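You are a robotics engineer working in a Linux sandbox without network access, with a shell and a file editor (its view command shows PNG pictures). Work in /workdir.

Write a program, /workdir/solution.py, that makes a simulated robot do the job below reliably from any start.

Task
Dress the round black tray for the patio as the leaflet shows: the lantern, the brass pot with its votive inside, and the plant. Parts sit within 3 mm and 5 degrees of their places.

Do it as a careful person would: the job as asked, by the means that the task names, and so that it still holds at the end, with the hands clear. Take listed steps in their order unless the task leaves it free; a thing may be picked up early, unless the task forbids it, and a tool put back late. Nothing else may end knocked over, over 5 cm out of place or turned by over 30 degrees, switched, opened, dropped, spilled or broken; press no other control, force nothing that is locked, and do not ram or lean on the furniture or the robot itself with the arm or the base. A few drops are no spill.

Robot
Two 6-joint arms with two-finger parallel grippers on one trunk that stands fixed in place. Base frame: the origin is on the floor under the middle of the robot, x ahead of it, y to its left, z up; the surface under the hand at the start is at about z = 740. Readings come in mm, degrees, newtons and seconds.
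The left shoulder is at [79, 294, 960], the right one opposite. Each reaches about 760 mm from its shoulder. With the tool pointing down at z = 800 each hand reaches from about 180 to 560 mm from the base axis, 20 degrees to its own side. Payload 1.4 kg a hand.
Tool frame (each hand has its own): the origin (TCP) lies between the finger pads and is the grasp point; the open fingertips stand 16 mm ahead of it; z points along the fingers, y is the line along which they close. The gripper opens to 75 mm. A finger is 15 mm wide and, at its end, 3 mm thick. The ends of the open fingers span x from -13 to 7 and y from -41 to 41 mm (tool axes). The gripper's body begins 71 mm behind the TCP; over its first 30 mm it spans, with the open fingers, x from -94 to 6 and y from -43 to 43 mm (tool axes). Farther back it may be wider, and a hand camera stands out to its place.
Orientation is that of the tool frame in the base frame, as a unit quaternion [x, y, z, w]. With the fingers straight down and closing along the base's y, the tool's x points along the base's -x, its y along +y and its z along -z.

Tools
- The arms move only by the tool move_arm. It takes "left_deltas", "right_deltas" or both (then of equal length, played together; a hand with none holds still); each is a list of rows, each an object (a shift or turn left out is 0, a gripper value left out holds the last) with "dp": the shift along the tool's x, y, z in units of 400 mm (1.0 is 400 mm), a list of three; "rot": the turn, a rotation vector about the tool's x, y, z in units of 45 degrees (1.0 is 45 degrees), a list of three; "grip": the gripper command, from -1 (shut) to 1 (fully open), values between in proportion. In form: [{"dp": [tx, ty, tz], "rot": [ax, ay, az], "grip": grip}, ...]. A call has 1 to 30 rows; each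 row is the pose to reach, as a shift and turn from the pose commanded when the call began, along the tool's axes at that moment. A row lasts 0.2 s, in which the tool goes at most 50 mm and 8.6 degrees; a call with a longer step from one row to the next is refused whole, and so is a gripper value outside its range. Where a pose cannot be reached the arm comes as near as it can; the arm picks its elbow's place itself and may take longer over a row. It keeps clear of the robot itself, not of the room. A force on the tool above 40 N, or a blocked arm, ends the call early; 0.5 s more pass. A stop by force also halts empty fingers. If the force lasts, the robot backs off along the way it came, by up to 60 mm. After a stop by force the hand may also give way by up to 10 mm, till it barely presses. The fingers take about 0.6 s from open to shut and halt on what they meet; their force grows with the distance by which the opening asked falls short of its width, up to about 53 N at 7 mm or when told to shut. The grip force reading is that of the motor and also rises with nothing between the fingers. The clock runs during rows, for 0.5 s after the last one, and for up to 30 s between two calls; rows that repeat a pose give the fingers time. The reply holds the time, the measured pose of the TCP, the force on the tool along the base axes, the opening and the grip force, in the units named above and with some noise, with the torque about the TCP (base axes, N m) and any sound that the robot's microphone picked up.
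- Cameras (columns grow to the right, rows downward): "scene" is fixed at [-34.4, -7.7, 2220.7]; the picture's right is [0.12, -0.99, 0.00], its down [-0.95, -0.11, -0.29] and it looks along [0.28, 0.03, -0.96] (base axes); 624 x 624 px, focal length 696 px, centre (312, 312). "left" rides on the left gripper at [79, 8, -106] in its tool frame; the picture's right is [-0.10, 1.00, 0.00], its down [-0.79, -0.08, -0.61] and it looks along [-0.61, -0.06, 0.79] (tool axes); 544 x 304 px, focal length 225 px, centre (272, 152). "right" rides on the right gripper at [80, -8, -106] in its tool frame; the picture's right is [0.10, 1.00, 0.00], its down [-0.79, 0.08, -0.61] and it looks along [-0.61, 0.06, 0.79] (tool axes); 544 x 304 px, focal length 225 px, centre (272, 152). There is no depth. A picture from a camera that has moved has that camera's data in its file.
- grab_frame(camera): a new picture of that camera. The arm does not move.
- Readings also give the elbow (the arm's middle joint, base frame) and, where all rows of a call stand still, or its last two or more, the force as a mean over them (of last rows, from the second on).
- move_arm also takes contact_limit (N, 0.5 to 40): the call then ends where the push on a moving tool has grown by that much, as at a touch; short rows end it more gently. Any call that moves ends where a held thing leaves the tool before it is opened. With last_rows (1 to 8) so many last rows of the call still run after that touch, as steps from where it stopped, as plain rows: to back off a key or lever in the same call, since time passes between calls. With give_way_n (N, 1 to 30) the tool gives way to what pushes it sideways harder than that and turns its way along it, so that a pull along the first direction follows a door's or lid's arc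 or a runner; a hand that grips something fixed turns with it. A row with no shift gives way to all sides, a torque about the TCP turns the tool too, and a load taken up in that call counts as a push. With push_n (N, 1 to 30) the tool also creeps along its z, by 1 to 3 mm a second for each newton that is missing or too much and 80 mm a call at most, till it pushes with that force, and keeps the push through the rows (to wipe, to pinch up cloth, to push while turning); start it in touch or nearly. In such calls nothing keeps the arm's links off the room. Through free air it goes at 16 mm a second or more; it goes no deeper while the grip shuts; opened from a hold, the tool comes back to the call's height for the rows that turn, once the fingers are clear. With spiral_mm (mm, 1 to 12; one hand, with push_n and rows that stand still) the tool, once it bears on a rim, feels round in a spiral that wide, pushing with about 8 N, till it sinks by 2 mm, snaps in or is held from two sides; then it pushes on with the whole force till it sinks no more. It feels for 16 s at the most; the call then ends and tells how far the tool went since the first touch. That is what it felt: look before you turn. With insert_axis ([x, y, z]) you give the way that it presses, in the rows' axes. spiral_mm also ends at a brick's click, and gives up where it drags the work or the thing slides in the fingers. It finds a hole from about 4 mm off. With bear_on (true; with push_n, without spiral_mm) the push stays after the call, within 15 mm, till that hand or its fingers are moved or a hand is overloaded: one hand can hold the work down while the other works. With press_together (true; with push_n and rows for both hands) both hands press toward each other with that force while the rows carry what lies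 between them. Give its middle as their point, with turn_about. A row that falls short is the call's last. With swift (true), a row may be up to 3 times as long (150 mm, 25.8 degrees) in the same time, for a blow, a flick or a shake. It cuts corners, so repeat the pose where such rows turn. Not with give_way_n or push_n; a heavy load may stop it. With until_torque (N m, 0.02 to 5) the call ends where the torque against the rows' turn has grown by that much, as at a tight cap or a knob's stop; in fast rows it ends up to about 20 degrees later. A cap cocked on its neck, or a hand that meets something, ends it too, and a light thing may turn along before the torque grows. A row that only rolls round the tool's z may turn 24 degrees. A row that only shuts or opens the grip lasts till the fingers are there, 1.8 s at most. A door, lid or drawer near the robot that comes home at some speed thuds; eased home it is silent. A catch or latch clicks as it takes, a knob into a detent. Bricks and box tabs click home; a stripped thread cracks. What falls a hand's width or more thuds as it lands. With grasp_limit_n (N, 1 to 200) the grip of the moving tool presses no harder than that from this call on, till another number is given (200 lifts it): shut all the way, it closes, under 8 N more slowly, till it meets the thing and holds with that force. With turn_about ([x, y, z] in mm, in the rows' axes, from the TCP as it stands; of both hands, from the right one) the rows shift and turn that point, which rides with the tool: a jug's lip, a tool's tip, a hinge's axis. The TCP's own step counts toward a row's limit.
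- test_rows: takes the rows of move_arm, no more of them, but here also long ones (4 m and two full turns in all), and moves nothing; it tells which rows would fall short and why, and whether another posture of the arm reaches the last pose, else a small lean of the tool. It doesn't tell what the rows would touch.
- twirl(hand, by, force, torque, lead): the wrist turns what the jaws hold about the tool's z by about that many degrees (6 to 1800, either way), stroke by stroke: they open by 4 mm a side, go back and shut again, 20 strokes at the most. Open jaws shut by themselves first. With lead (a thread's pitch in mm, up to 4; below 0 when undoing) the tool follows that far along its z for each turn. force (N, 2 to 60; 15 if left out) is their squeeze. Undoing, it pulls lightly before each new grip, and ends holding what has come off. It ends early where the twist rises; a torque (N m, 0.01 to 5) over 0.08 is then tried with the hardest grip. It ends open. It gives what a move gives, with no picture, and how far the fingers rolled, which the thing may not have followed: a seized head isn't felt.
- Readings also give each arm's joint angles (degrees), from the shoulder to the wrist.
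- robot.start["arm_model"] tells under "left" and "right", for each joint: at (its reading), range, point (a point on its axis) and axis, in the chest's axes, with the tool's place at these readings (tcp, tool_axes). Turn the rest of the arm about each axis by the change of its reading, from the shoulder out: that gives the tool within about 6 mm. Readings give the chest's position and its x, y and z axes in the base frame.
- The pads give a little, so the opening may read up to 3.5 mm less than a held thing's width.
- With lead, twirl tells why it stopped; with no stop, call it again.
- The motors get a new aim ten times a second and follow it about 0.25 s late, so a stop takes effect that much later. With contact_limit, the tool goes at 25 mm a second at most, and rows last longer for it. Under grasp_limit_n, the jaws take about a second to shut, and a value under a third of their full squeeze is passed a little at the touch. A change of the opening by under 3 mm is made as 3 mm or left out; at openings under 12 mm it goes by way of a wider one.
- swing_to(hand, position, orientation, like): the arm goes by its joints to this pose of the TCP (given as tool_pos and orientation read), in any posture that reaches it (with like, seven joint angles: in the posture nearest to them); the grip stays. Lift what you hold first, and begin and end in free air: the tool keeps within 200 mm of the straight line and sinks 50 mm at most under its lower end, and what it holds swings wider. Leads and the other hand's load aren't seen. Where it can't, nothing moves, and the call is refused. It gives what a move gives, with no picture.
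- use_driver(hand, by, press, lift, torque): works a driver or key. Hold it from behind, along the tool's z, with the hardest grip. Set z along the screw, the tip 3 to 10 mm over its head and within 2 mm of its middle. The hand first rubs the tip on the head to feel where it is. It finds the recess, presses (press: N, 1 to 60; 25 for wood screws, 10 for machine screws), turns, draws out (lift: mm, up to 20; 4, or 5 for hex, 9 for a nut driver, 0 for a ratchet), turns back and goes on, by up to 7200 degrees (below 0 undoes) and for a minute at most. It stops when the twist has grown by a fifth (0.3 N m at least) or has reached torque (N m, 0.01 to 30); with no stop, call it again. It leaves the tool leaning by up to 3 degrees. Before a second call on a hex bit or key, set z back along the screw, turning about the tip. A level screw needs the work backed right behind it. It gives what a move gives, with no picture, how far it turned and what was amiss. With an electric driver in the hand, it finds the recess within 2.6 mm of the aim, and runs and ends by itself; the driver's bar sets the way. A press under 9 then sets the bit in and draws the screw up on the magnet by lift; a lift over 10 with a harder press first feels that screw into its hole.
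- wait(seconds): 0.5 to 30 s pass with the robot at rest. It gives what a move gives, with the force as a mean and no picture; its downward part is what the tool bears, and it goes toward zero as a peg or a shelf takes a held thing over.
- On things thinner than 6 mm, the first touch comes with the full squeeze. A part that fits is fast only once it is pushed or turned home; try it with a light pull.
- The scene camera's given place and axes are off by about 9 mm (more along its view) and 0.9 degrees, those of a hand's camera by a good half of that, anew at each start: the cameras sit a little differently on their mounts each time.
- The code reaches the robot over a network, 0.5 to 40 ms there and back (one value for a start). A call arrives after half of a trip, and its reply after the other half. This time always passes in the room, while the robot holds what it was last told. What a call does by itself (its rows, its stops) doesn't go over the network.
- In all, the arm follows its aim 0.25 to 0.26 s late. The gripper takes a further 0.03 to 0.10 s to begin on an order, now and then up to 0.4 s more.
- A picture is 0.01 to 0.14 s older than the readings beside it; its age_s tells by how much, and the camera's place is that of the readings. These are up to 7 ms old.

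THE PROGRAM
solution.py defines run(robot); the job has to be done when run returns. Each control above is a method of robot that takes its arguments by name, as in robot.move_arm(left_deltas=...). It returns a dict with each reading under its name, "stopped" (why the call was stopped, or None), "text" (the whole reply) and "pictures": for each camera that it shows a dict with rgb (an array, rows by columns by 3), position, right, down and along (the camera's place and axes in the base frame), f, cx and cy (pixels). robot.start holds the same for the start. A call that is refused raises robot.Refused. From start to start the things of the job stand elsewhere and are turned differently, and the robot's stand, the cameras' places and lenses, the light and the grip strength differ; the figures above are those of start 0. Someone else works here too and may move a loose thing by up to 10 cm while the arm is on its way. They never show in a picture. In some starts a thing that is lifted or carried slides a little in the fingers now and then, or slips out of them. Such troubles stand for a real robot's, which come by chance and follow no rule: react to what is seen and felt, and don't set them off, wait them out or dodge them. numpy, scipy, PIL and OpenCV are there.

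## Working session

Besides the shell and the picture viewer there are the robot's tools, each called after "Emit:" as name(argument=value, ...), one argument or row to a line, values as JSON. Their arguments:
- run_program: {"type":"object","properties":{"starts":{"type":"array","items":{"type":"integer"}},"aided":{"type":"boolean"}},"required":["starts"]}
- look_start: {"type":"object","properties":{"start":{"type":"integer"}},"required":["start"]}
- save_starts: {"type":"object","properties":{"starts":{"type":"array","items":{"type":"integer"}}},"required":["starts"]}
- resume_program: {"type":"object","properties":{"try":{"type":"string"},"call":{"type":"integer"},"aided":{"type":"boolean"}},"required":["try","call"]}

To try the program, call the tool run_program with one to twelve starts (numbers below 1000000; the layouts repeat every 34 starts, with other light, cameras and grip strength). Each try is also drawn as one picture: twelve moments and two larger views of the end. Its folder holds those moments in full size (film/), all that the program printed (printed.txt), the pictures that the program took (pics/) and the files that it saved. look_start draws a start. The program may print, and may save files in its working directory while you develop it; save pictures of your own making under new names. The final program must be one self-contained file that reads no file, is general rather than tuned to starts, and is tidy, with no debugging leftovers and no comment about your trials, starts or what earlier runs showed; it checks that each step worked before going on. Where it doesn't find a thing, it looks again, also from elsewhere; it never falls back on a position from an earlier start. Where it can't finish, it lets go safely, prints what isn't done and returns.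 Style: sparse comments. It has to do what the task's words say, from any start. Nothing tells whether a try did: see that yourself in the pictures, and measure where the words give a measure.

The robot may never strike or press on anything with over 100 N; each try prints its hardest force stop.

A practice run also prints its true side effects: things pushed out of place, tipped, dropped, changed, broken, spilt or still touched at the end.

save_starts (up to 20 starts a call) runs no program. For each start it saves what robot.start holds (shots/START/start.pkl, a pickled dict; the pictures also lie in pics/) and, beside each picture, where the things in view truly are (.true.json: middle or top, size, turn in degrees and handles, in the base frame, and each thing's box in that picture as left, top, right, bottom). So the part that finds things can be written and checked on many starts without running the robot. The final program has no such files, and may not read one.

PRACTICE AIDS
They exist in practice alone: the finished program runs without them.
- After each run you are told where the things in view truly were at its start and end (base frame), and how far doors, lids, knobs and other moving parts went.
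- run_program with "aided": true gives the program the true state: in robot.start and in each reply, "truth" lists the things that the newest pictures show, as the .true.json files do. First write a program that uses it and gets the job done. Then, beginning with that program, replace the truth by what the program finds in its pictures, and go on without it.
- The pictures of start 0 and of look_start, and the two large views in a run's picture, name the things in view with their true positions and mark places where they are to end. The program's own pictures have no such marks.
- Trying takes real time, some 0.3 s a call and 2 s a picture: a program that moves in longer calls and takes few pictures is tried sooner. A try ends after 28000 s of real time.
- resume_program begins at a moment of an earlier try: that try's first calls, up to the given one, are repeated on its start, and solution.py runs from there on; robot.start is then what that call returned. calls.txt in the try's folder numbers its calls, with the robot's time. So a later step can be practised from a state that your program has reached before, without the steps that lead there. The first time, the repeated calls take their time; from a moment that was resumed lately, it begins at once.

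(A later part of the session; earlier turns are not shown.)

```bash
cd /workdir && cat src/e_scene.py
```

```text
# ---------------------------------------------------------------- the scene

SLIDES = (.8, (1, 1, 3), 2), (.8, (2, 2, 13), 3), (.5, (7, 7, 9), 10)
SHOVES = (.62, (5, 5, .3), (.3, .3, 4)), (.62, (12, 12, 1), (1, 1, 10))
SPRIG_RESTS = (23, [0]), (63, [0]), (45, [-20, 20, 40]), (107, [90]), (130, [0, 30, 60])
SPRIG_PROBES = np.array(
    [(r, z, 0) for r, z in ((0, 72), (0, 86), (0, 101), (0, 116), (0, 130), (12, 85), (-12, 85), (13, 102), (-13, 102), (11, 119), (-11, 119))]
    + [(0, z, 1) for z in (4, 12, 20, 28, 36, 44, 52)]
    + [(r, z, 2) for r, z in ((28, 85), (-28, 85), (28, 115), (-28, 115), (0, 145), (14, 141), (-14, 141))]
    + [(r, z, 3) for r, z in ((0, -6), (9, 15), (-9, 15), (9, 35), (-9, 35), (12, 54), (-12, 54))], float)
SLAB = Shape([(-152, 0), (152, 0), (152, 68), (-152, 68)], depth=1040), shift(z=829)
PROP = Shape([(0, 0), (193, 0), (134, 265)], depth=250)
BOARD = np.array([(20, -210, 40), (20, 210, 40), (134, 210, 265), (134, -210, 265)], float)
TRUNK = Shape([(-130, 0), (50, 0), (50, 550), (-130, 550)], depth=280), shift(z=890)


class Scene:
    """All that is known about the arms and the things, and the ways to learn more by looking."""

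    def __init__(self, robot):
        self.robot, self.belief = robot, Belief()
        self.left, self.right = self.arms = [Arm(self, name) for name in ('left', 'right')]
        self.parts = {name: Thing(self.belief, name) for name in SHAPES if name not in ('hand', 'sprig')}
        self.sprigs = [Thing(self.belief, 'sprig') for _ in HOLES]
        self.tray, self.planter, self.leaflet = (self.parts[name] for name in ('tray', 'planter', 'leaflet'))
        self.wood, self.setbacks = {}, 0
        self.random = np.random.default_rng(0)

    def known(self):
        return [thing for thing in [*self.parts.values(), *self.sprigs] if thing.T is not None]

    def bodies(self, ignore=()):
        """Shapes and poses of the things and of the robot's stand."""
        things = [thing for thing in self.known() if thing not in ignore]
        return [(thing.shape, thing.pose()) for thing in things] + [(PROP, self.leaflet.T)] * (self.leaflet in things) + [SLAB]

    def other(self, arm):
        return self.right if arm is self.left else self.left

    def look(self, arm, *first):
        """Takes a picture and refines all estimates by it."""
        picture = self.robot.grab_frame(camera=arm.name)['pictures'][arm.name]
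        axes = Rotation.from_matrix(np.transpose([picture[k] for k in ('right', 'down', 'along')])).as_matrix()
        arm.moved(joints_for(arm.shoulder, pose(axes, picture['position']) @ inverse(arm.mount)))
        view = View(picture['rgb'], arm)
        dbg_view(self, view, 'before', first)
        if arm.hand_looks < 4 and arm.width > OPEN - 1 and not arm.held:
            self.see_hand(view)
        view.mask_hand()
        view.mask_arm(self.other(arm))
        eye = arm.camera()[:3, 3]
        rest = sorted(self.known(), key=lambda thing: norm(thing.spot() - eye) / thing.shape.radius ** .5)
        for thing in [*first, *(thing for thing in rest if thing not in first)]:
            self.track(view, thing, thing in first or thing.missed > 0)
        view.camera, view.q, view.lash = arm.camera(), arm.q, arm.lash
        dbg_view(self, view, 'after', first)
        return view

    def absorb(self, fit, relative, blur):
        H = np.linalg.solve(np.eye(6) + fit.H * blur ** 2, fit.H)

        def measure():
            T, J = relative()
            return gap(fit.T, T) + fit.rest, J

        self.belief.fuse(measure, H)

    def rest(self, thing, host, spot, play):
        """Takes into account that a thing stands flat on a spot of its host, within some play."""
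        def measure():
            left = np.r_[spot() - thing.spot(), np.cross(thing.pose()[:3, 2], [0, 0, 1])]
            return left, thing.jacobian() - lever(thing.spot() - host.spot()) @ host.jacobian() * [[1], [1], [1], [0], [0], [0]]

        self.belief.fuse(measure, np.diag(sigmas((play, play, .6), (.3, .3, 1e3)) ** -2))

    def see_hand(self, view):
        arm = view.arm

        def relative():
            lens, J = arm.lens(), np.zeros((6, len(self.belief.P)))
            J[:, arm.index[LENS]] = -both(lens).T @ lever(-lens[:3, 3])
            return inverse(lens), J

        T, J = relative()
        fit = view.fit(SHAPES['hand'], T, J @ self.belief.P @ J.T)
        dbg('hand', arm.name, fit and (fit.count, round(fit.match, 2)))
        if fit and fit.match > .6:
            self.absorb(fit, relative, sigmas(.25, .25))
            arm.hand_looks += 1

    def relative(self, arm, thing):
        """A thing's pose as an arm's camera sees it, and how that depends on the estimates."""
        camera = arm.camera()
        return inverse(camera) @ thing.pose(), both(camera).T @ (thing.jacobian() - arm.jacobian(thing.spot(), True))

    def in_front(self, arm, thing):
        back = inverse(arm.camera())
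        return [(shape, back @ T) for shape, T in self.bodies([thing])]

    def track(self, view, thing, follow=False):
        """Refines the estimates by one thing's outline. follow: also if it has moved a little."""
        arm = view.arm
        T, J = self.relative(arm, thing)
        if norm(T[:3, 3]) > 700 or not len(view.visible(thing.shape, T)):
            return None
        S, others = J @ self.belief.P @ J.T, self.in_front(arm, thing)
        fit, moved = view.fit(thing.shape, T, S, others, thing.shaded), None
        axes = both(arm.camera())
        for content, *slip in (SLIDES if thing.holder else SHOVES) if follow and fit and fit.count >= 24 else ():
            if fit.match < content / (1 + (thing is self.tray)):
                again = view.fit(thing.shape, T, S + axes.T @ thing.spread(*slip) @ axes, others, thing.shaded)
                if again and again.match > max(.6, fit.match + (1 - content) / 2 + 3 / fit.count) and again.count > .7 * fit.count:
                    dbg('moved', thing.name, fit.match, again.match, gap(again.T, fit.T) / sigmas(1, 1))
                    fit, moved = again, slip
        if moved:
            thing.loosen(*moved)
        view.fits[thing] = fit
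        if fit and fit.match > .45:
            self.absorb(fit, lambda: self.relative(arm, thing), sigmas((.2, .2, .4), .35))
            thing.missed = 0
        elif fit and fit.count >= 30 and fit.match < .25:
            thing.missed += 1
        return fit

    def revisit(self, views, thing):
        """Tracks a newly found thing in earlier pictures."""
        for view in views:
            arm = view.arm
            now = arm.q, arm.lash
            arm.moved(view.q)
            arm.lash = view.lash
            self.track(view, thing)
            view.camera = arm.camera()
            arm.moved(now[0])
            arm.lash = now[1]

    def colours(self, view):
        if not hasattr(view, 'masks'):
            view.masks = view.colours(self.wood.get(view.arm, 235 * WOOD))
        return view.masks

    def learn_wood(self, views):
        """The table's colour in an arm's camera, taken from around the tray."""
        found = []
        for view in views:
            ring = carry(inverse(view.camera), self.tray.spot() + circle(185, 0, np.arange(0, 6.28, .02)))
            found.extend(sample(view.rgb, pixels(ring))[view.shows(ring)])
            vars(view).pop('masks', None)
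        found = np.array(found, float)
        self.wood[views[0].arm] = np.median(found[found[:, 0] > 1.4 * found[:, 2]], axis=0)

    def candidates(self, views, shape, xs, ys, z, yaws, blur, lying):
        """The likeliest poses of a shape on a grid of places, best first."""
        x, y = grid(xs, ys)
        spots = np.c_[x, y, z + 0 * x]
        posture, marks, eye = np.eye(4), shape.paint, np.array([200., 0, 400] if yaws is None else [0, 0, 500.])
        if lying:
            posture, marks = shape.on_side, [(.6 * shape.radius, shape.radius, marks[0][2])]
            eye = np.array([-2 * shape.height, 0, shape.height / 2])
        painted, seen = np.zeros((2, len(marks) or 1, len(x)))
        for view, (k, (r, height, colour)) in itertools.product(views, enumerate(marks)):
            ring = circle(r, height, np.arange(8) * np.pi / 4)
            points = carry(inverse(view.camera), spots[:, None] + ring)
            seen[k] += view.shows(points).mean(1)
            painted[k] += (sample(self.colours(view)[colour], pixels(points), cv2.INTER_NEAREST) * (points[..., Z] > 25)).mean(1)
        paint = (painted / (seen + .15) + .05).prod(0) ** (1 / len(painted)) if marks else 1 + 0 * x
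        for thing in self.known():
            if thing.name not in ('tray', 'sprig') and not thing.holder and (z == TABLE or lying):
                paint *= thing.shape.distance(carry(inverse(thing.T), spots + [0, 0, 2])) > max(shape.radius - 25, 8 if lying else -9)
        chosen = np.argsort(-paint)[:min((paint > .25).sum(), 2000 if lying else 16000)]
        sums, edges = np.zeros((2, len(chosen), 1 if yaws is None else len(yaws))), shape.sketch(eye)
        for view, k in itertools.product(views, range(sums.shape[2])):
            sight = view.camera[:3, 3] - spots[chosen]
            facing = np.arctan2(sight[:, Y], sight[:, X]) if yaws is None else yaws[k]
            poses = inverse(view.camera) @ shift(*spots[chosen].T) @ spin(Z, facing) @ posture
            ahead = (abs(pixels(poses[:, :3, 3]) - CENTRE) < CENTRE + shape.span * FOCAL / 150).all(1) | (shape.span > 150)
            if ahead.any():
                sums[:, ahead, k] += np.clip(400 / norm(sight[ahead], axis=1), 0, 1) ** 2 * view.score(edges, poses[ahead], blur)
        scores, found = sums[0] / (sums[1] + .4) * paint[chosen, None], []
        for i in np.argsort(-scores.max(1)):
            if all(norm(spots[chosen[i]] - T[:3, 3]) > 20 for T in found):
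                found.append(shift(*spots[chosen[i]]) @ spin(Z, 0 if yaws is None else yaws[scores[i].argmax()]))
                dbg('  cand', spots[chosen[i]], round(scores[i].max(), 2), round(paint[chosen[i]], 2), level=2)
                if len(found) == 4:
                    break
        return [T @ spin(Z, half_turn) @ posture for T in found for half_turn in (0, np.pi)[:1 + lying]]

    def turn_planter(self, views, T):
        """The planter's pose, turned so that its holes lie on those in the pictures."""
        poses = T @ spin(Z, np.arange(0, 90, 3) * RAD)
        dots = np.vstack([hole + circle(r, 0, np.arange(8) * np.pi / 4) for hole in HOLES for r in (3, 6)])
        total = 0
        for view in views:
            points = carry(inverse(view.camera) @ poses, dots)
            light = view.lab[..., 0]
            rough = abs(cv2.GaussianBlur(light, (0, 0), .6) - cv2.GaussianBlur(light, (0, 0), 2.5))
            clear = ~SHAPES['planter'].hides(carry(poses, dots).reshape(-1, 3) - T[:3, 3], view.camera[:3, 3] - T[:3, 3], 6., 3.)
            total = total + (np.minimum(sample(rough, pixels(points)), 8) * view.shows(points) * clear.reshape(len(poses), -1)).sum(1)
        return poses[np.argmax(total)]

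    def find(self, thing, views, z=TABLE, near=None, lying=False, lean=0.):
        """Searches pictures for a thing: standing, leaning by about so many degrees or lying. True if it was found."""
        xs, ys, yaws, blur, doubt = np.arange(130, 860, 4.), np.arange(-660, 720, 4.), None, 1.5, 5
        if lying:
            yaws, blur = np.arange(0, 180, 12) * RAD, 2
        elif thing is self.tray:
            xs, ys, blur, doubt = np.arange(200, 640, 8.), np.arange(-260, 340, 8.), 4, 20
        elif thing is self.leaflet:
            x, y, _ = self.tray.spot()
            xs, ys, yaws, blur = x + np.arange(160, 330, 5.), y + np.arange(-240, 240, 7.), np.arange(-18, 19, 2) * RAD, 2
        elif thing.name == 'block':
            yaws, blur = np.arange(0, 90, 9) * RAD, 2
        if near is not None:
            xs, ys = xs[abs(xs - near[X]) < 170], ys[abs(ys - near[Y]) < 170]
        thing.T, thing.holder, best = None, None, (0, None)
        sigma = sigmas((doubt, doubt, doubt / 2 + lean / 2), (doubt / 8 + lean, doubt / 8 + lean, 3 + 4 * lying))
        for T in self.candidates(views, thing.shape, xs, ys, z, yaws, blur, lying):
            if thing is self.planter and not lying:
                T = self.turn_planter(views, T)
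            good, count = 0, 12
            for view in views:
                back = inverse(view.camera)
                S = both(back) * sigma ** 2 @ both(back).T
                others = [(shape, back @ there) for shape, there in self.bodies()]
                fit = norm((back @ T)[:3, 3]) < 700 and view.fit(thing.shape, back @ T, S, others)
                if fit:
                    good, count = good + fit.match * fit.count, count + fit.count
            dbg('  try', thing.name, T[:3, 3], round(good / count, 2), count, level=2)
            merit = (good / count - .5) * (count if lying else 1)
            if merit > best[0] + .1 * (best[1] is not None):
                best = merit, T
        if best[1] is not None:
            thing.put(best[1], sigma if lying or lean else sigmas((doubt, doubt, .15), (.1, .1, 5 * (thing is not self.tray))))
            self.revisit(sorted(views, key=lambda view: norm(view.camera[:3, 3] - thing.spot())), thing)
        dbg('find', thing.name, thing.T is not None and thing.spot(), round(best[0], 2))
        return thing.T is not None

    def greenery(self, view):
        """How green each pixel is, and the height of what may hide a sprig there."""
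        rgb = cv2.GaussianBlur(np.float32(view.rgb), (0, 0), .8) * np.float32(WOOD / self.wood[view.arm])
        red, green, blue = cv2.split(rgb)
        excess = (green - np.maximum(red, blue)) / (green + red + .03)
        cover = np.where(view.free > 0, 0, 2000).astype(np.float32)
        back = inverse(view.camera)
        for shape, T in self.bodies([self.tray, *self.sprigs]):
            points = carry(T, subdivide(BOARD[[0, 1, 2, 3, 0]], 20) if shape is self.leaflet.shape else shape.skin)
            seen = carry(back, points)
            seen = seen[seen[:, Z] > 15]
            if len(seen) > 2 and shape is not PROP:
                inside = cv2.fillConvexPoly(np.zeros_like(view.free), cv2.convexHull(np.int32(pixels(seen))), 1)
                cover = np.maximum(cover, np.float32(inside * points[:, Z].max()))
                excess -= inside * (.08 * (shape is self.planter.shape) + (shape is self.leaflet.shape))
        return np.clip((excess - .03) / .09, 0, 1) * view.free, cover

    @staticmethod
    def sprig_shares(maps, middles, axes):
        """The green share of the leaves, the stem and beside each, given the leaves' middle and the way the top points."""
        total, weight = np.zeros((2, 4, len(middles)))
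        for view, (green, cover) in maps:
            eye = view.camera[:3, 3]
            across = unit(np.cross(axes, eye - middles))
            points = middles[:, None] + SPRIG_PROBES[:, :1] * across[:, None] + (SPRIG_PROBES[:, 1:2] - LEAVES) * axes[:, None]
            seen = carry(inverse(view.camera), points)
            uv = pixels(seen)
            value = sample(green, uv)
            counts = view.shows(seen) & ((value > .5) | (sample(cover, uv, cv2.INTER_NEAREST) < points[..., Z]))
            near = np.clip(400 / norm(eye - middles, axis=1), 0, 1.3) ** 2
            for k in range(4):
                group = SPRIG_PROBES[:, 2] == k
                total[k] += near * (value * counts)[:, group].mean(1)
                weight[k] += near * counts[:, group].mean(1)
        return total / (weight + .12)

    def leafy(self, view, sprig):
        T = sprig.pose()
        shares = self.sprig_shares([(view, self.greenery(view))], (T @ [0, 0, LEAVES, 1])[None, :3], T[None, :3, 2])
        dbg('leafy', shares[:, 0])
        return shares[0, 0] > .55

    def sprig_score(self, maps, middles, axes):
        """How well sprigs fit the pictures. One that does not lie flat on the table needs something to rest on."""
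        leaves, stem, by_leaves, by_stem = self.sprig_shares(maps, middles, axes)
        points = middles + np.array([0, 40, 70, 95])[:, None, None] * -axes
        room = np.min([shape.distance(carry(inverse(T), points)) for shape, T in self.bodies([self.leaflet, *self.sprigs])], 0)
        propped = (room[0] < 30) | (room[1:].min(0) < 10)
        raised = np.maximum(abs(middles[:, Z] - TABLE - 23), 80 * abs(axes[:, Z]))
        sunk = np.maximum(np.maximum(TABLE + 2 - points[3, :, Z], TABLE + 20 - points[0, :, Z]), np.minimum(16 - room[0], 20))
        return (leaves * (.6 + .6 * stem - .35 * by_stem - .3 * by_leaves)
                - np.clip(.015 * (raised - 3), 0, np.where(propped, .06, .4)) - .015 * np.maximum(sunk, 0))

    def find_sprigs(self, views, sprigs):
        """Searches pictures for these sprigs; those that do not show become unknown."""
        maps = [(view, self.greenery(view)) for view in views]
        random = np.random.default_rng(0)
        x, y = grid(np.arange(130, 870, 7.), np.arange(-700, 330, 7.))

        def erase(sprig):
            for view, (green, cover) in maps:
                seen = carry(inverse(view.camera) @ sprig.pose(), sprig.shape.skin * [1.1, 1.1, 1])
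                for part in (seen[sprig.shape.skin[:, Z] > 60], seen[sprig.shape.skin[:, Z] < 65]):
                    if part[:, Z].min() > 15:
                        hull = cv2.convexHull(np.int32(pixels(part)))
                        cv2.fillConvexPoly(green, hull, 0)
                        cv2.fillConvexPoly(cover, hull, 2000)

        def likeliest(height, rises):
            spots, total, weight = np.c_[x, y, TABLE + height + 0 * x], 0, .3
            for view, (green, cover) in maps:
                seen = carry(inverse(view.camera), spots)
                value = sample(cv2.blur(green, (7, 7)), pixels(seen))
                counts = view.shows(seen) & ((value > .4) | (sample(cover, pixels(seen), cv2.INTER_NEAREST) < spots[:, Z]))
                total, weight = total + value * counts, weight + counts
            heading, rise = grid(np.arange(0, 360, 8 if rises != [90] else 360) * RAD, np.array(rises) * RAD)
            middles = spots[np.argsort(-total / weight)[:240]][random.permutation(240)[:150 // len(rises)]].repeat(len(rise), 0)
            axes = np.tile(circle(np.cos(rise), np.sin(rise), heading), (len(middles) // len(rise), 1))
            free = [1, 1, rises != [0]]
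            for mm, share, keep in ((5, .12, 25), (3, .07, 10), (1.5, .03, 3)):
                best = np.argsort(-self.sprig_score(maps, middles, axes))[:keep].repeat(600 // keep)
                middles = middles[best] + random.normal(size=(len(best), 3)) * mm * free
                axes = unit(axes[best] + random.normal(size=(len(best), 3)) * share * free)
            scores = self.sprig_score(maps, middles, axes)
            return scores.max(), middles[scores.argmax()], axes[scores.argmax()]

        for sprig in self.sprigs:
            if sprig in sprigs:
                sprig.T = sprig.holder = None
            elif sprig.T is not None:
                erase(sprig)
        for sprig in sprigs:
            score, middle, axis = max((likeliest(*rest) for rest in SPRIG_RESTS), key=lambda found: found[0])
            dbg('sprig', middle - 32 * axis, axis, score)
            if score < .5:
                return
            flat = abs(axis[Z]) < .01
            sprig.put(along(axis, middle - LEAVES * axis), sigmas((4, 4, 2), (1.5, 1.5, 3)) if flat else sigmas(4, 3))
            self.revisit(views, sprig)
            erase(sprig)
```

```bash
cd /workdir && cat src/f_plan.py src/h_sprigs.py
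```

```text
# ---------------------------------------------------------------- planning

POST = Shape([(0, 0), (52, 0), (52, 125), (0, 125)])
GUARD = Shape([(-156, 0), (156, 0), (156, 63), (-156, 63)], depth=850)
LOW_ZONE = Shape([(-150, 0), (170, 0), (170, 38), (-150, 38)], depth=500)
TALL_ZONE = Shape([(0, 0), (300, 0), (300, 300), (0, 300)], depth=500)
PARKED = np.array([72, -5, 95, 80, 0, 0]) * RAD


class Planner(Scene):
    """Collision-free moves and places to look from."""

    def solids(self, ignore=()):
        """The things, the robot's own stand and the neighbours' stretches of the table."""
        zones = [] if self.tray.T is None else [(LOW_ZONE, 0, 800 + 4 * min(self.setbacks, 4)), (TALL_ZONE, 190, 920)]
        return self.bodies(ignore) + [TRUNK] + [(zone, shift(*self.tray.spot() + [x, y * side, 0])) for zone, x, y in zones for side in (1, -1)]

    def clearance(self, arm, q, opening=None, ignore=(), floor=TABLE, alone=False):
        """The least distance to anything, for each row of joint readings. alone: as if it had no load and no partner."""
        centres, radii, T = arm.balls(q, arm.width if opening is None else opening)
        big = radii >= 15
        as_read = carry(shift(z=-797) @ chain(arm.shoulder, q)[0], hand_dots(OPEN))
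        guard = 4 * (GUARD.distance(as_read) - np.maximum(radii[9:], 6.5) - 6).min(-1)
        if arm.held and not alone:
            skin = carry(T @ arm.held.T, arm.held.shape.skin)
            centres, radii = np.concatenate([centres, skin], -2), np.r_[radii, np.zeros(skin.shape[-2])]
            big = np.r_[big, np.arange(skin.shape[-2]) % 9 == 0]
        room = (centres[..., Z] - radii).min(-1) - floor
        room = np.where(room > 0, room * (1 + 2 * alone), room)
        for shape, there in self.solids([arm.held, *ignore]):
            room = np.minimum(room, (shape.distance(carry(inverse(there), centres)) - radii).min(-1) + shape.give)
        post = POST.distance(centres[..., 8:, :] - arm.shoulder + [0, 0, 70]) - radii[8:]
        own = norm(centres[..., 8:, :][..., big[8:], None, :] - centres[..., None, :4, :], axis=-1) - radii[8:][big[8:], None] - 38
        room = np.min([room, guard, post.min(-1), own.min((-1, -2))], 0)
        if alone:
            return room
        theirs, sizes, _ = self.other(arm).balls(self.other(arm).q, self.other(arm).width)
        keep = (sizes >= 15) | (np.arange(len(sizes)) % 6 == 0)
        few = big | (np.arange(len(radii)) % 6 == 0)
        apart = norm(centres[..., few, None, :] - theirs[keep], axis=-1) - radii[few, None] - sizes[keep] - 20
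        return np.minimum(room, apart.min((-1, -2)))

    @staticmethod
    def leg(arm, a, b):
        """Joint readings from a to b: straight and without tipping the hand, if the arm can."""
        ends = arm.links(np.array([a, b]))[0]
        f = np.linspace(0, 1, int(max(norm(ends[1, :3, 3] - ends[0, :3, 3]) / 14, abs(b - a).max() / (4 * RAD))) + 3)[:, None]
        plain = a + f * (b - a)
        R = arm.links(plain)[0][:, :3, :3]
        up = (R @ unit(ends[0, 2, :3] * (1 - f) + ends[1, 2, :3] * f)[..., None])[..., 0]
        level = arm.solve(pose(turn(np.cross(up, [0, 0, 1])) @ R, ends[0, :3, 3] * (1 - f) + ends[1, :3, 3] * f))
        level[[0, -1]] = a, b
        smooth = within(level[1:-1], -RAD).all() and abs(np.diff(level, axis=0)).max() < 12 * RAD
        return level if smooth else plain

    @staticmethod
    def raised(arm, q, height):
        """Readings that put the tool this much higher, as straight above as the arm can."""
        T = arm.links(q)[0]
        inward = unit((arm.shoulder - T[:3, 3]) * [1, 1, 0])
        for back in (0, 15, 40):
            higher = arm.solve(shift(*inward * back + [0, 0, height]) @ T)
            if within(higher):
                return higher
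        return np.clip(q - [0, height / 450, 0, 0, 0, 0], LOW, HIGH)

    def route(self, arm, goal, opening=None, margin=14.):
        """The shortest low way to these readings that keeps clear, as a list of legs."""
        ends = np.array([arm.q, goal])
        spots = arm.links(ends)[0][:, :3, 3]
        floor = TABLE + 14
        at_ends = self.clearance(arm, ends, opening, floor=floor)
        checked = {}

        def free(a, b):
            key = a.tobytes() + b.tobytes()
            if key not in checked:
                leg = self.leg(arm, a, b)
                T = arm.links(leg)[0]
                needed = margin
                for k in (0, 1):
                    away = np.maximum(norm(T[:, :3, 3] - spots[k], axis=1), 100 * abs(leg - ends[k]).max(1))
                    aside = norm(T[:, :2, 3] - spots[k, :2], axis=1) + 60 * abs(leg - ends[k])[:, [0, 4, 5]].max(1)
                    needed = np.minimum(needed, at_ends[k] - 2 + .08 * away + .3 * aside)
                checked[key] = leg if (self.clearance(arm, leg, opening, floor=floor) >= needed).all() else None
            return checked[key]

        def attempt(stops):
            stops = [q for k, q in enumerate(stops) if k == 0 or abs(q - stops[k - 1]).max() > 1e-4]
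            legs = []
            for a, b in zip(stops, stops[1:]):
                legs.append(free(a, b))
                if legs[-1] is None:
                    return None
            return legs

        top = spots[:, Z].max()
        heights = [(0, 0)] + sorted({tuple(np.maximum(z - spots[:, Z], 0)) for z in np.r_[
            spots[:, Z].min() + np.arange(15, top - spots[:, Z].min(), 25), top + np.array([0, 15, 30, 50, 75, 105, 140, 190])]})
        stages = [[self.raised(arm, q, h) if h > 1 else q for q, h in zip(ends, pair)] for pair in heights]
        for a, b in stages:
            legs = attempt([arm.q, a, b, goal])
            if legs is not None:
                return legs
        random = np.random.default_rng(0)
        starts = [a for a, _ in stages if attempt([arm.q, a]) is not None]
        stops = [b for _, b in stages if attempt([b, goal]) is not None]
        for k in range(260):
            a, b = starts[random.integers(len(starts))], stops[random.integers(len(stops))]
            f = random.uniform()
            via = a + f * (b - a) + random.normal(size=6) * (6 + k / 8) * RAD
            if within(via) and (not arm.held or arm.links(via)[0][2, :3] @ arm.tool()[2, :3] > .9 - k / 600):
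                legs = attempt([arm.q, a, via, b, goal])
                if legs is not None:
                    return legs
        if margin > 5:
            return self.route(arm, goal, opening, 5.)
        raise Trouble(f'no free way for the {arm.name} arm')

    def go(self, arm, goal, opening=None):
        """Moves to these readings, and sets the empty fingers on the way."""
        legs = self.route(arm, goal, None if opening is None else max(opening, arm.width))
        dbg('go', arm.name, len(legs), arm.links(goal)[0][:3, 3], goal / RAD, level=2)
        if legs:
            arm.travel(legs, 26. if arm.held else 42., opening)
        elif opening is not None:
            arm.grip(opening)

    def park(self, arm, insist=True):
        """Swings an arm out to its side, if need be after the other one."""
        goal = PARKED * [arm.side, 1, 1, 1, 1, 1]
        try:
            if abs(goal - arm.q).max() > 3 * RAD:
                self.go(arm, goal, None if arm.held else OPEN)
        except Trouble:
            if not insist or self.other(arm).hold:
                raise
            self.park(self.other(arm), False)
            self.park(arm, False)

    @staticmethod
    def strain(q):
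        """A cost for postures near the joints' limits or with the arm stretched out."""
        spare = np.minimum(q - LOW, HIGH - q)
        spare[..., 2] = np.minimum(spare[..., 2], q[..., 2] - STRETCHED)
        return (np.maximum(1 - spare / (22 * RAD), 0) ** 2).sum(-1) + .15 * (q[..., 4:] ** 2).sum(-1)

    def viewpoints(self, arm, probes, distance, slant=15., bearing=None, twist=None, row=62, lowest=0., through=()):
        """Readings at which these points show well above the fingers, at about this distance and slant; best first."""
        spot = probes.mean(0)
        home = np.arctan2(*(arm.shoulder - spot)[1::-1])
        d, tilt, around, roll = grid(distance * np.array([.85, 1, 1.2, 1.5]), np.arange(0, 80, 9) * RAD,
                                     np.arange(0, 360, 20) * RAD, np.array([0, -30, 30, -60, 60, -90, 90, -125, 125, 180]) * RAD)
        aimed = shift(*spot) @ spin(Z, home + around + np.pi) @ spin(Y, np.pi - tilt) @ shift(z=-d) @ spin(Z, roll + np.pi / 2)
        tools = aimed @ spin(X, np.arctan2(row - CENTRE[1], FOCAL)) @ inverse(arm.lens())
        q = arm.solve(tools)
        cost = abs(tilt / RAD - slant) / 14 + 3.5 * abs(np.log(d / distance)) + self.strain(q) + .4 * norm(q - arm.q, axis=1)
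        if bearing is not None:
            cost += 3 * np.sin(tilt) * abs(wrap(home + around - bearing))
        if twist is not None:
            cost += 3 * abs(q[:, 5] - twist)
        order = np.argsort(cost)
        order = order[within(q[order], 2 * RAD) & (tools[order, Z, 3] > lowest)]
        centres, radii, _ = self.other(arm).balls(self.other(arm).q, self.other(arm).width)
        for first in range(0, len(order), 60):
            batch = order[first:first + 60]
            for k in batch[self.clearance(arm, q[batch], OPEN) > 18]:
                eye = aimed[k, :3, 3]
                ray = np.linspace(probes, eye, 25).reshape(-1, 3)
                if (norm(ray[:, None] - centres, axis=2) > radii + 6).all() and not any(
                        shape.hides(carry(inverse(T), probes), (inverse(T) @ np.r_[eye, 1])[:3], 12., 1.).any() for shape, T in self.bodies(through)):
                    yield q[k]

    def view_from(self, arm, spot, distance, slant=15., **wishes):
        """Moves the camera to where it sees a spot."""
        self.go_to_any(arm, self.viewpoints(arm, spot + circle(18, 0, np.arange(4) * np.pi / 2), distance, slant, **wishes))

    def go_to_any(self, arm, goals):
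        for goal in itertools.islice(goals, 6):
            try:
                return self.go(arm, goal, None if arm.held else OPEN)
            except Trouble as trouble:
                dbg('no way', trouble)
        raise Trouble(f'the {arm.name} camera finds no place to look from')


# ---------------------------------------------------------------- sprigs

SPRIG_DEPTH = 34.


class Gardener(Hands):
    """Sprigs are planted with a slanted grip on their leaves, while the other hand watches."""

    def holes(self):
        """The planter's holes as seats, the farthest first."""
        seats = [Seat(self.planter, hole - [0, 0, SPRIG_DEPTH], SPRIG_DEPTH, SPRIG_DEPTH + 22) for hole in HOLES]
        return sorted(seats, key=lambda seat: -seat.spot() @ [2, 1, 0])

    def lookouts(self, arm, tool, mouth):
        """Readings for the other arm to watch a hole from, from two sides if there is room."""
        watcher, now = self.other(arm), arm.q
        probes = mouth + np.array([[0, 0, 2], [0, 0, 14], [0, 0, 30]])
        arm.q = arm.solve(self.aim(arm, tool, mouth + [0, 0, 3]))
        posts = [list(itertools.islice(self.viewpoints(watcher, probes, 175, 48, bearing * RAD, row=70), 4)) for bearing in (60, 200, 135)]
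        arm.q = now
        return [some for some in posts if some]

    def plant(self, arm, seat):
        """Sets the held sprig into a hole. It is let go only once it has gone well in."""
        sprig, watcher, tool = arm.held, self.other(arm), self.approach(arm, seat)

        def move(height, aside=0.):
            above = sprig.spot()[Z] - seat.spot()[Z] - SPRIG_DEPTH
            touching = min(height, above) < 2
            if touching and height > max(above, 0):
                arm.glide(shift(z=height + 2 - above) @ arm.tool(), touching=True)
            arm.glide(self.aim(arm, tool, seat.spot() + aside + [0, 0, SPRIG_DEPTH + height]), touching=height < 2)
            if touching:
                self.planter.loosen((.2, .2, 0), (0, 0, .2))
            self.check_load(arm, .15, .7 + touching, self.planter, eye=watcher)
            beside, above = seat.miss(sprig)
            return beside, above - SPRIG_DEPTH

        def enters(depth):
            beside, above = move(-depth)
            return beside < 2.5 and above < 4 - depth

        def take_bearings(mm, degrees):
            self.check_load(arm, mm, degrees, self.planter)
            seen = 0
            for some in posts:
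                try:
                    self.go_to_any(watcher, some)
                except Trouble:
                    continue
                self.check_load(arm, 0, 0, self.planter, eye=watcher)
                seat.miss(sprig)  # dbg
                seen += 1
            if not seen:
                raise Trouble('the hole cannot be watched')
            posts.reverse()

        aside = 7 * unit((seat.spot() - self.planter.spot()) * [1, 1, 0])
        posts = self.lookouts(arm, tool, seat.spot() + [0, 0, SPRIG_DEPTH])
        self.go(arm, arm.solve(self.aim(arm, tool, seat.spot() + aside + [0, 0, SPRIG_DEPTH + 32])))
        take_bearings(1, 3)
        move(16, aside)
        for attempt in range(6):
            if attempt > 1:
                move(24)
                take_bearings(1.5, 4)
            move(10)
            for more in (0, .2, .4, .6):
                if move(6)[0] < 1 + more:
                    break
            if enters(9) and enters(21):
                break
        else:
            raise Trouble('the sprig does not go into its hole')
        sprig.hand_to(None)
        arm.grip(50)
        arm.hold = None
        sprig.put(shift(*seat.spot()), sigmas((1, 1, 3), 3))
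        arm.glide(arm.tool() @ shift(z=-45), 4.)
        view = self.look(watcher, self.planter, sprig)
        self.park(watcher)
        return view
```

```bash
cd /workdir && cat src/g_hands.py
```

```text
# ---------------------------------------------------------------- handling

AROUND = spin(Z, np.arange(0, 360, 10) * RAD)


class Hold:
    """A way to hold a thing: tool poses in its frame, each with a cost, to be turned about its axis."""

    def __init__(self, grasps, width, depth, newtons, least=None, spare=26):
        self.grasps, self.width, self.depth, self.newtons = grasps, width, depth, newtons
        self.least, self.opening = least or max(width - 6, 1), min(width + spare, OPEN)


def upright_hold(wall, width, tips, top, newtons):
    """By a wall of this radius, or with 0 across the middle, from the height of the tips up to the top."""
    grasps = []
    for pitch, side in itertools.product(np.array([-35, -25, -15, 0, 8, 16, 24, 32, 40, 48]) * RAD, (1, -1) if wall else (0,)):
        T = spin(Y, np.pi - pitch)
        pad = carry(T, subdivide(FINGER[:7] * [1, 0, 1], 1))
        lift = tips - pad[:, Z].min()
        inside = pad[pad[:, Z] + lift < top, X]
        middle = (inside.min() + inside.max()) / 2 if wall else carry(T, np.array([[-1., 0, 7]]))[0, X]
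        across = side * (wall - np.ptp(inside) ** 2 / 16 / wall) if wall else 0
        grasps.append((shift(-middle, across, lift) @ T, ((pitch - 13 * RAD) / (30 * RAD)) ** 2))
    return Hold(grasps, width, top - tips, newtons)


def slanted(height, slant, deep=6):
    """A grasp across the axis, with the fingers at this angle to it."""
    return shift(z=height) @ spin(Y, np.pi - slant * RAD) @ shift(1, 0, -deep)


def lying_hold(height, width, newtons):
    slants = 42, 48, 54, 62, 75, 90, 110, 126, 135
    return Hold([(slanted(height, side * slant, 7), 0) for slant in slants for side in (1, -1)], width, 30, newtons, spare=22)


HOLDS = {'planter': upright_hold(53.7, 5.2, 80.5, 97, 200), 'pot': upright_hold(50.5, 4, 38, 61.5, 200),
         'sleeve': upright_hold(51.1, 5.8, 124, 149.5, 200), 'lantern base': upright_hold(0, 56.4, 10.5, 27.5, 35),
         'votive': upright_hold(0, 40, 21, 43.5, 20), 'candle': upright_hold(0, 46, 52, 90, 25),
         'pot lid': upright_hold(0, 16, 29, 44.5, 35), 'lantern lid': upright_hold(0, 22, 27.5, 42.5, 35),
         'sprig': Hold([(slanted(70 + slant / 3, slant), (slant - 48) / 16) for slant in (48, 55, 62, 69, 76)], 37, 34, 8, 27, 27)}
BY_LEAVES = Hold([(slanted(100, side * slant), abs(slant - 90) / 40)
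                  for slant in (30, 50, 70, 90, 110, 130, 150) for side in (1, -1)], 37, 34, 8, 27, 27)
BY_STEM = Hold([(slanted(height, side * slant, 8), 1 + abs(slant - 90) / 40) for side in (1, -1)
                for height, slant in ((10, 36), (14, 55), (22, 72), (32, 90), (42, 108), (46, 125), (46, 145))], 7, 16, 15, 2, 22)
ASKEW = Hold([(slanted(height, side * slant, deep) @ spin(Z, skew * RAD), 2 + abs(skew) / 15 + deep / 3)
              for height, slant, deep in ((112, 80, 3), (112, 62, 3), (112, 50, 3), (115, 38, 3), (121, 34, 8), (121, 44, 8))
              for side in (1, -1) for skew in range(-50, 51, 20)], 37, 30, 8, 22, 38)
TURNING = {'sprig': (BY_LEAVES, BY_STEM, ASKEW), 'votive': [lying_hold(24, 40, 20)], 'candle': [lying_hold(50, 46, 25)]}


class Seat:
    """Where a part belongs: on its host, so far down inside a rim, and to be brought in from so high.

    root: the seat on the tray that it stands over.
    """

    def __init__(self, host, offset, depth=0., clear=0., root=None, leeway=1.):
        self.host, self.offset, self.depth, self.hover = host, np.array(offset), depth, max(clear + 14, depth + 32)
        self.root, self.leeway = root or self, leeway + .3 * bool(depth)

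    def spot(self):
        return self.host.spot() + (self.host.pose()[:3, :3] @ self.offset if self.host.name == 'planter' else self.offset)

    def target(self):
        """The spot to aim at: within its play, toward where the plan has it."""
        off = (self.root.spot() - self.spot()) * [1, 1, 0]
        return self.spot() + off / max(1.4, norm(off))

    def miss(self, thing):
        """How far a thing is beside and above its seat."""
        off = thing.spot() - self.spot()
        dbg('over', thing.name, off, thing.tilt() / RAD)
        return norm(off[:2]), off[Z]


class Hands(Planner):
    """Picking parts up and setting them down."""

    def __init__(self, robot):
        super().__init__(robot)
        self.seats, self.placed = {}, {}

    def stack(self, seat):
        """The parts that have been placed over the same spot of the tray, from the bottom up."""
        return [thing for thing, its in self.placed.items() if its.root is seat.root]

    def sighted(self, view, thing, least=.5):
        fit = view.fits.get(thing)
        if thing in self.sprigs and (not fit or fit.count < 28):
            return self.leafy(view, thing)
        return bool(fit and fit.match > least)

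    @staticmethod
    def backed(tools, way, up=UP):
        """Tool poses drawn back this far, as near to a direction as the plane of the fingers allows."""
        across = tools[..., :3, 1]
        return pose(tools[..., :3, :3], tools[..., :3, 3] + way * unit(up - across * (across @ up)[..., None]))

    @staticmethod
    def way_in(thing):
        """The direction that the fingers come from: along the axis of a thing that is held by its wall."""
        return UP if thing.name in TURNING else thing.pose()[:3, 2]

    def headroom(self, thing):
        """How far a part has to rise to come out of its seat, if it is in there."""
        seat = self.seats.get(thing.name)
        return seat.hover if seat and seat.depth and seat.host.T is not None and norm(thing.spot() - seat.spot()) < 30 else 0

    def stand_cost(self, arm, tools, rise, opening, thing, up=UP):
        """How awkward it is to come down to each of these tool poses. After setbacks, chance has a say."""
        q = arm.solve(self.backed(tools, np.array([0, rise / 2, rise])[:, None, None], up))
        cost = np.where(within(q, 2 * RAD).all(0) & (tools[:, Z, Z] < .1), self.strain(q[0]) + .3 * self.strain(q[2]), np.inf)
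        for k in np.array_split(np.flatnonzero(np.isfinite(cost)), np.isfinite(cost).sum() // 40 + 1):
            if len(k):
                room = self.clearance(arm, q[:, k], opening, [thing], TABLE, True).min(0)
                cost[k] += np.where(room > 1.5, np.maximum(1 - room / 20, 0) ** 2 * 5, np.inf)
        return cost + .7 * min(self.setbacks, 3) * (self.random.random(len(cost)) + self.random.random())

    def take_cost(self, arm, thing, hold, grasp):
        rise = max(hold.depth + 25, self.headroom(thing))
        return self.stand_cost(arm, thing.pose() @ AROUND @ grasp, rise, hold.opening, thing, self.way_in(thing))

    def seat_cost(self, arm, thing, seat, grasp):
        hold = HOLDS[thing.name]
        tools = shift(*seat.spot() + [0, 0, 10 * (thing.name == 'sprig')]) @ AROUND @ grasp
        return tools, self.stand_cost(arm, tools, max(seat.hover, hold.depth + 12), hold.width + 10, thing)

    def choose(self, thing, seat, arms):
        """The cost, arm and grasp of the best way to take a thing that also suits its seat, if it has one."""
        hold, options = HOLDS[thing.name], [(np.inf, None, None)]
        for arm, (grasp, dislike) in itertools.product(arms, hold.grasps):
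            cost = self.take_cost(arm, thing, hold, grasp) + dislike
            if seat and np.isfinite(cost).any():
                leaving = self.seat_cost(arm, thing, seat, grasp)[1]
                cost += 1.5 * (np.tile(leaving.reshape(4, -1).min(0), 4) if thing is self.planter else leaving.min())
            options.append((cost.min(), arm, AROUND[cost.argmin()] @ grasp))
        cost, arm, grasp = min(options, key=lambda option: option[0])
        dbg('choose', thing.name, arm and arm.name, cost, 'pitch', arm and np.arccos(-grasp[2, 2]) / RAD)
        return cost, arm, grasp

    def way_out(self, arm):
        """The shift that takes the gripped thing off its place: straight up, unless something hangs over it."""
        if arm.held not in self.sprigs or arm.held.tilt() < 45 * RAD:
            return UP * (45 if arm.held in self.sprigs else max(self.headroom(arm.held), 24))
        ways = np.vstack([[0, 0, 30], circle(75, 8, np.arange(0, 360, 20) * RAD)])
        q = np.nan_to_num([arm.solve(shift(*share * ways.T) @ arm.tool()) for share in (.3, .6, 1)])
        room = np.where(within(q).all(0), self.clearance(arm, q, floor=TABLE - 30), -99)
        return ways[0 if room[-1, 0] > 8 else np.argmax(np.minimum(room, 25).mean(0) + room.min(0))]

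    def take(self, arm, thing, hold, grasp):
        """Grips a thing and lifts it, making sure at each stage that it is still there."""
        start, up = thing.pose(), self.way_in(thing)

        def confirm(least):
            if not self.sighted(self.look(arm, thing), thing, least - .03 * self.setbacks) or norm(thing.spot() - start[:3, 3]) > 20:
                thing.missed += 1
                raise Trouble(f'the {thing.name} is not where it was')

        self.park(self.other(arm))
        self.go(arm, arm.solve(self.backed(start @ grasp, hold.depth + 25, up)), hold.opening)
        arm.hold = hold
        for way in (hold.depth + 4, 0):
            confirm(.45)
            arm.glide(self.backed(thing.pose() @ grasp, way, up), 3.)
        thing.shaded = True
        for allowed in 4, 6, 12 if hold is ASKEW else 7:
            confirm(.35)
            dbg('at grasp', gap(arm.tool(), thing.pose() @ grasp) / sigmas(1, 1))
            if norm(gap(arm.tool(), thing.pose() @ grasp)[:3]) < allowed:
                break
            arm.glide(thing.pose() @ grasp, touching=True)
        else:
            raise Trouble(f'the fingers are not around the {thing.name}')
        arm.grip(0, hold.newtons)
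        dbg('gripped', thing.name, arm.width)
        tool = arm.tool()
        skew = np.cross(tool[:3, 1], thing.T[:3, 2]) * (tool[:3, 1] @ thing.T[:3, 2]) * (hold is ASKEW)
        thing.nudge(lever(thing.spot() - tool[:3, 3]) @ np.r_[0, 0, 0, skew])
        thing.loosen((2, 2, .7), np.array([1.5, 1.5, 3]) + abs(skew) / RAD / 3, tool[:3, 3])
        self.look(arm, thing)
        if not arm.grips():
            raise Trouble(f'the {thing.name} is not in the fingers')
        thing.hand_to(arm)
        arm.glide(shift(*self.way_out(arm)) @ arm.tool(), 3., touching=True)
        self.check_load(arm, .6, 2)
        dbg('lifted', thing.name, arm.width, gap(thing.T, inverse(grasp)) / sigmas(1, 1))

    def check_load(self, arm, mm, degrees, *others, eye=None):
        """Looks how the held thing lies in the fingers now."""
        thing = arm.held
        thing.loosen((mm, mm, mm + .5), degrees)
        self.look(eye or arm, *others, thing)
        if not arm.grips() or thing.missed > 1:
            raise Trouble(f'the {thing.name} has slipped')
        for other in others:
            if other.missed > 1:
                raise Trouble(f'the {other.name} is not where it was')

    def aim(self, arm, tool, spot):
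        """The tool pose near this one in which the held thing stands upright on a spot."""
        now = tool @ arm.held.T
        R = turn(np.cross(now[:3, 2], [0, 0, 1])) @ now[:3, :3]
        if arm.held is self.planter:
            R = turn([0, 0, -wrap(np.arctan2(R[1, 0], R[0, 0]), np.pi / 2)]) @ R
        return pose(R, spot) @ inverse(arm.held.T)

    def approach(self, arm, seat):
        """The best tool pose for setting the held thing down."""
        tools, cost = self.seat_cost(arm, arm.held, seat, inverse(arm.held.T))
        cost += .1 * np.nan_to_num(abs(arm.solve(tools) - arm.q)[:, 5])
        if arm.held is self.planter and seat.leeway < 5:
            cost[np.arange(len(cost)) % 9 > 0] = np.inf
        if not np.isfinite(cost).any():
            raise Trouble(f'the {arm.held.name} cannot be brought to its place')
        return tools[cost.argmin()]

    def second_opinion(self, arm, seat):
        """Has the other hand look at the held part from the side."""
        watcher = self.other(arm)
        try:
            self.view_from(watcher, arm.held.spot() + [0, 0, 5], 190 + arm.held.shape.height / 2, 55, row=80, through=[arm.held])
        except Trouble:
            return
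        self.check_load(arm, 1.5, 2, seat.host, eye=watcher)
        seat.miss(arm.held)  # dbg
        self.park(watcher)

    def lower(self, arm, seat):
        """Brings the held part down on its seat, again and again until it sits right."""
        thing, tool = arm.held, self.approach(arm, seat)

        def move(height):
            above = thing.spot()[Z] - seat.spot()[Z]
            touching = min(height, above) < seat.depth + 1.5
            if touching and height > max(above, seat.depth):
                arm.glide(shift(z=height + 3 - above) @ arm.tool(), touching=True)
            arm.glide(self.aim(arm, tool, seat.target() + [0, 0, height]), touching=height < seat.depth + 1.5)
            for other in self.stack(seat) if touching else ():
                other.loosen((.8, .8, 0))
            self.check_load(arm, .2, .5, seat.host)
            seat.miss(thing)  # dbg
            off = thing.spot() - seat.target()
            return norm(off[:2]), off[Z]

        self.go(arm, arm.solve(shift(z=seat.hover) @ tool))
        self.check_load(arm, .3, .7, seat.host)
        for attempt in range(6):
            if seat.depth and attempt in (1, 3):
                move(seat.hover)
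                self.second_opinion(arm, seat)
            if attempt == 0 or seat.depth:
                move(seat.depth + 16)
            for more in (0, .3, .6, .9) if seat.depth else (1.5, 3):
                if move(seat.depth + 6)[0] < 1 + more:
                    break
            if seat.depth > 12 and move(seat.depth - 6)[1] > seat.depth - 2.5:
                continue
            beside, above = move(-1.5)
            if above > 1.5 and beside < seat.leeway:
                beside, above = move(-3)
            if beside < seat.leeway + .12 * attempt and above < 3 and thing.tilt() < 3 * RAD:
                return
        raise Trouble(f'the {thing.name} does not go into its place')

    def let_go(self, arm):
        """Opens the fingers and draws them clear."""
        thing, hold = arm.held, arm.hold
        if thing:
            thing.hand_to(None)
        arm.grip(min(hold.width + 13, OPEN) if thing else hold.opening)
        if thing:
            thing.loosen(1.5, 1.5)
        arm.hold = None
        arm.glide(self.backed(arm.tool(), hold.depth + 12, self.way_in(thing) if thing else UP), 4.)

    def sink(self, arm):
        """Lowers the held thing straight down, as far as there is room."""
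        tools = shift(z=-np.arange(0, 240, 3.)) @ arm.tool()
        q = arm.solve(tools)
        free = within(q, -RAD) & (self.clearance(arm, np.nan_to_num(q)) > -1)
        arm.glide(tools[max(free.argmin() - 1, 0)], touching=True)

    def set_aside(self, arm, avoid=None):
        """Stands the held part on a free stretch of the table. False if the arm cannot."""
        x, y = grid(np.arange(-60, 260, 40.), arm.side * np.arange(230, 480, 40.))
        spots = self.tray.spot() + np.c_[x, y, 0 * x]
        room = np.min([shape.distance(carry(inverse(T), spots + [0, 0, 10])) for shape, T in self.solids([arm.held])], 0) - arm.held.shape.radius
        worth = np.minimum(room, 70) - .05 * norm(spots - arm.held.spot(), axis=1)
        if avoid:
            worth += .3 * np.minimum(norm(spots - avoid.spot(), axis=1), 300)
        for k in np.argsort(-worth):
            seat = Seat(self.tray, spots[k] - self.tray.spot(), leeway=10)
            if room[k] > 12 and self.seat_cost(arm, arm.held, seat, inverse(arm.held.T))[1].min() < 9:
                tool = self.approach(arm, seat)
                self.go(arm, arm.solve(self.aim(arm, tool, spots[k] + [0, 0, 25])))
                self.check_load(arm, .5, 1)
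                arm.glide(self.aim(arm, tool, spots[k] - [0, 0, 2]), touching=True)
                thing = arm.held
                self.let_go(arm)
                self.rest(thing, self.tray, seat.spot, 100.)
                self.look(arm, thing)
                return True
        return False

    def beds(self, arm, thing):
        """Free places on the table to lay a thing, those from which it is easily set upright first, and their costs."""
        x, y, heading = grid(np.arange(-120, 200, 40.), arm.side * np.arange(210, 460, 40.), np.arange(0, 360, 20) * RAD)
        beds = shift(*(self.tray.spot() + np.c_[x, y, 0 * x]).T) @ spin(Z, heading) @ thing.shape.on_side
        skin = carry(beds, thing.shape.skin)
        room = np.min([shape.distance(carry(inverse(T), skin)).min(1) for shape, T in self.solids([thing])], 0)
        beds, room = beds[room > 15], room[room > 15]
        grasps = HOLDS['sprig'].grasps[1:2] if thing in self.sprigs else TURNING.get(thing.name, [HOLDS[thing.name]])[0].grasps[2:4]
        cost = np.min([self.stand_cost(arm, beds @ grasp, 60, OPEN, thing) for grasp, _ in grasps], 0)
        cost = np.minimum(cost, 10) + 3 * np.maximum(1 - room / 50, 0)
        return beds[np.argsort(cost)], np.sort(cost)

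    def laying(self, arm, thing, hold, grasp, beds, costs):
        """The cost and tool pose of the best way to lay a thing down with this grasp."""
        tools = np.vstack([beds @ grasp, beds @ spin(Z, np.pi) @ grasp])
        cost = self.stand_cost(arm, tools, hold.depth + 20, hold.width + 14, thing) + np.tile(costs, 2)
        return (cost.min(), tools[cost.argmin()]) if len(cost) else (np.inf, None)

    def rearrangement(self, arm, thing):
        """The cost, hold and grasp of the best way to stand a part up, or to lay a thing out better, or at least nearer."""
        beds, costs = self.beds(arm, thing)
        upright = shift(*self.tray.spot() + [-20, 300 * arm.side, 0]) @ AROUND
        options = [(np.inf, None, None)]
        for hold in TURNING.get(thing.name, [HOLDS[thing.name]]):
            for grasp, dislike in hold.grasps if hold is not ASKEW or min(option[0] for option in options) > 14 else ():
                taking = self.take_cost(arm, thing, hold, grasp)
                if np.isfinite(taking).any():
                    putting = 12 if hold is ASKEW else min(self.laying(arm, thing, hold, grasp, beds[:120], costs[:120])[0], 12)
                    if thing not in self.sprigs:
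                        putting = min(putting + 8, self.stand_cost(arm, upright @ grasp, 40, hold.opening, thing).min())
                    options.append((taking.min() + putting + dislike, hold, AROUND[taking.argmin()] @ grasp))
        return min(options, key=lambda option: option[0])

    def lay_down(self, arm):
        """Lays the held thing on a free stretch of the table."""
        thing, grasp = arm.held, inverse(arm.held.T)
        grasp = spin(Z, -np.arctan2(-grasp[X, Y], grasp[Y, Y])) @ grasp
        cost, tool = self.laying(arm, thing, arm.hold, grasp, *self.beds(arm, thing))
        if not np.isfinite(cost):
            raise Trouble(f'there is no free place for the {thing.name}')
        self.go(arm, arm.solve(shift(z=25) @ tool))
        self.check_load(arm, 1, 2)
        lowest = carry(tool @ thing.T, thing.shape.skin)[:, Z].min()
        arm.glide(shift(z=TABLE - lowest) @ tool, touching=True)
        self.let_go(arm)
        thing.loosen((8, 8, 1), (1, 1, 3))
        self.look(arm, thing)

    def put_down(self, arm, avoid=None):
        if arm.held not in self.sprigs and self.set_aside(arm, avoid):
            return
        if arm.held.name not in TURNING:
            raise Trouble(f'there is no free place for the {arm.held.name}')
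        self.lay_down(arm)
```

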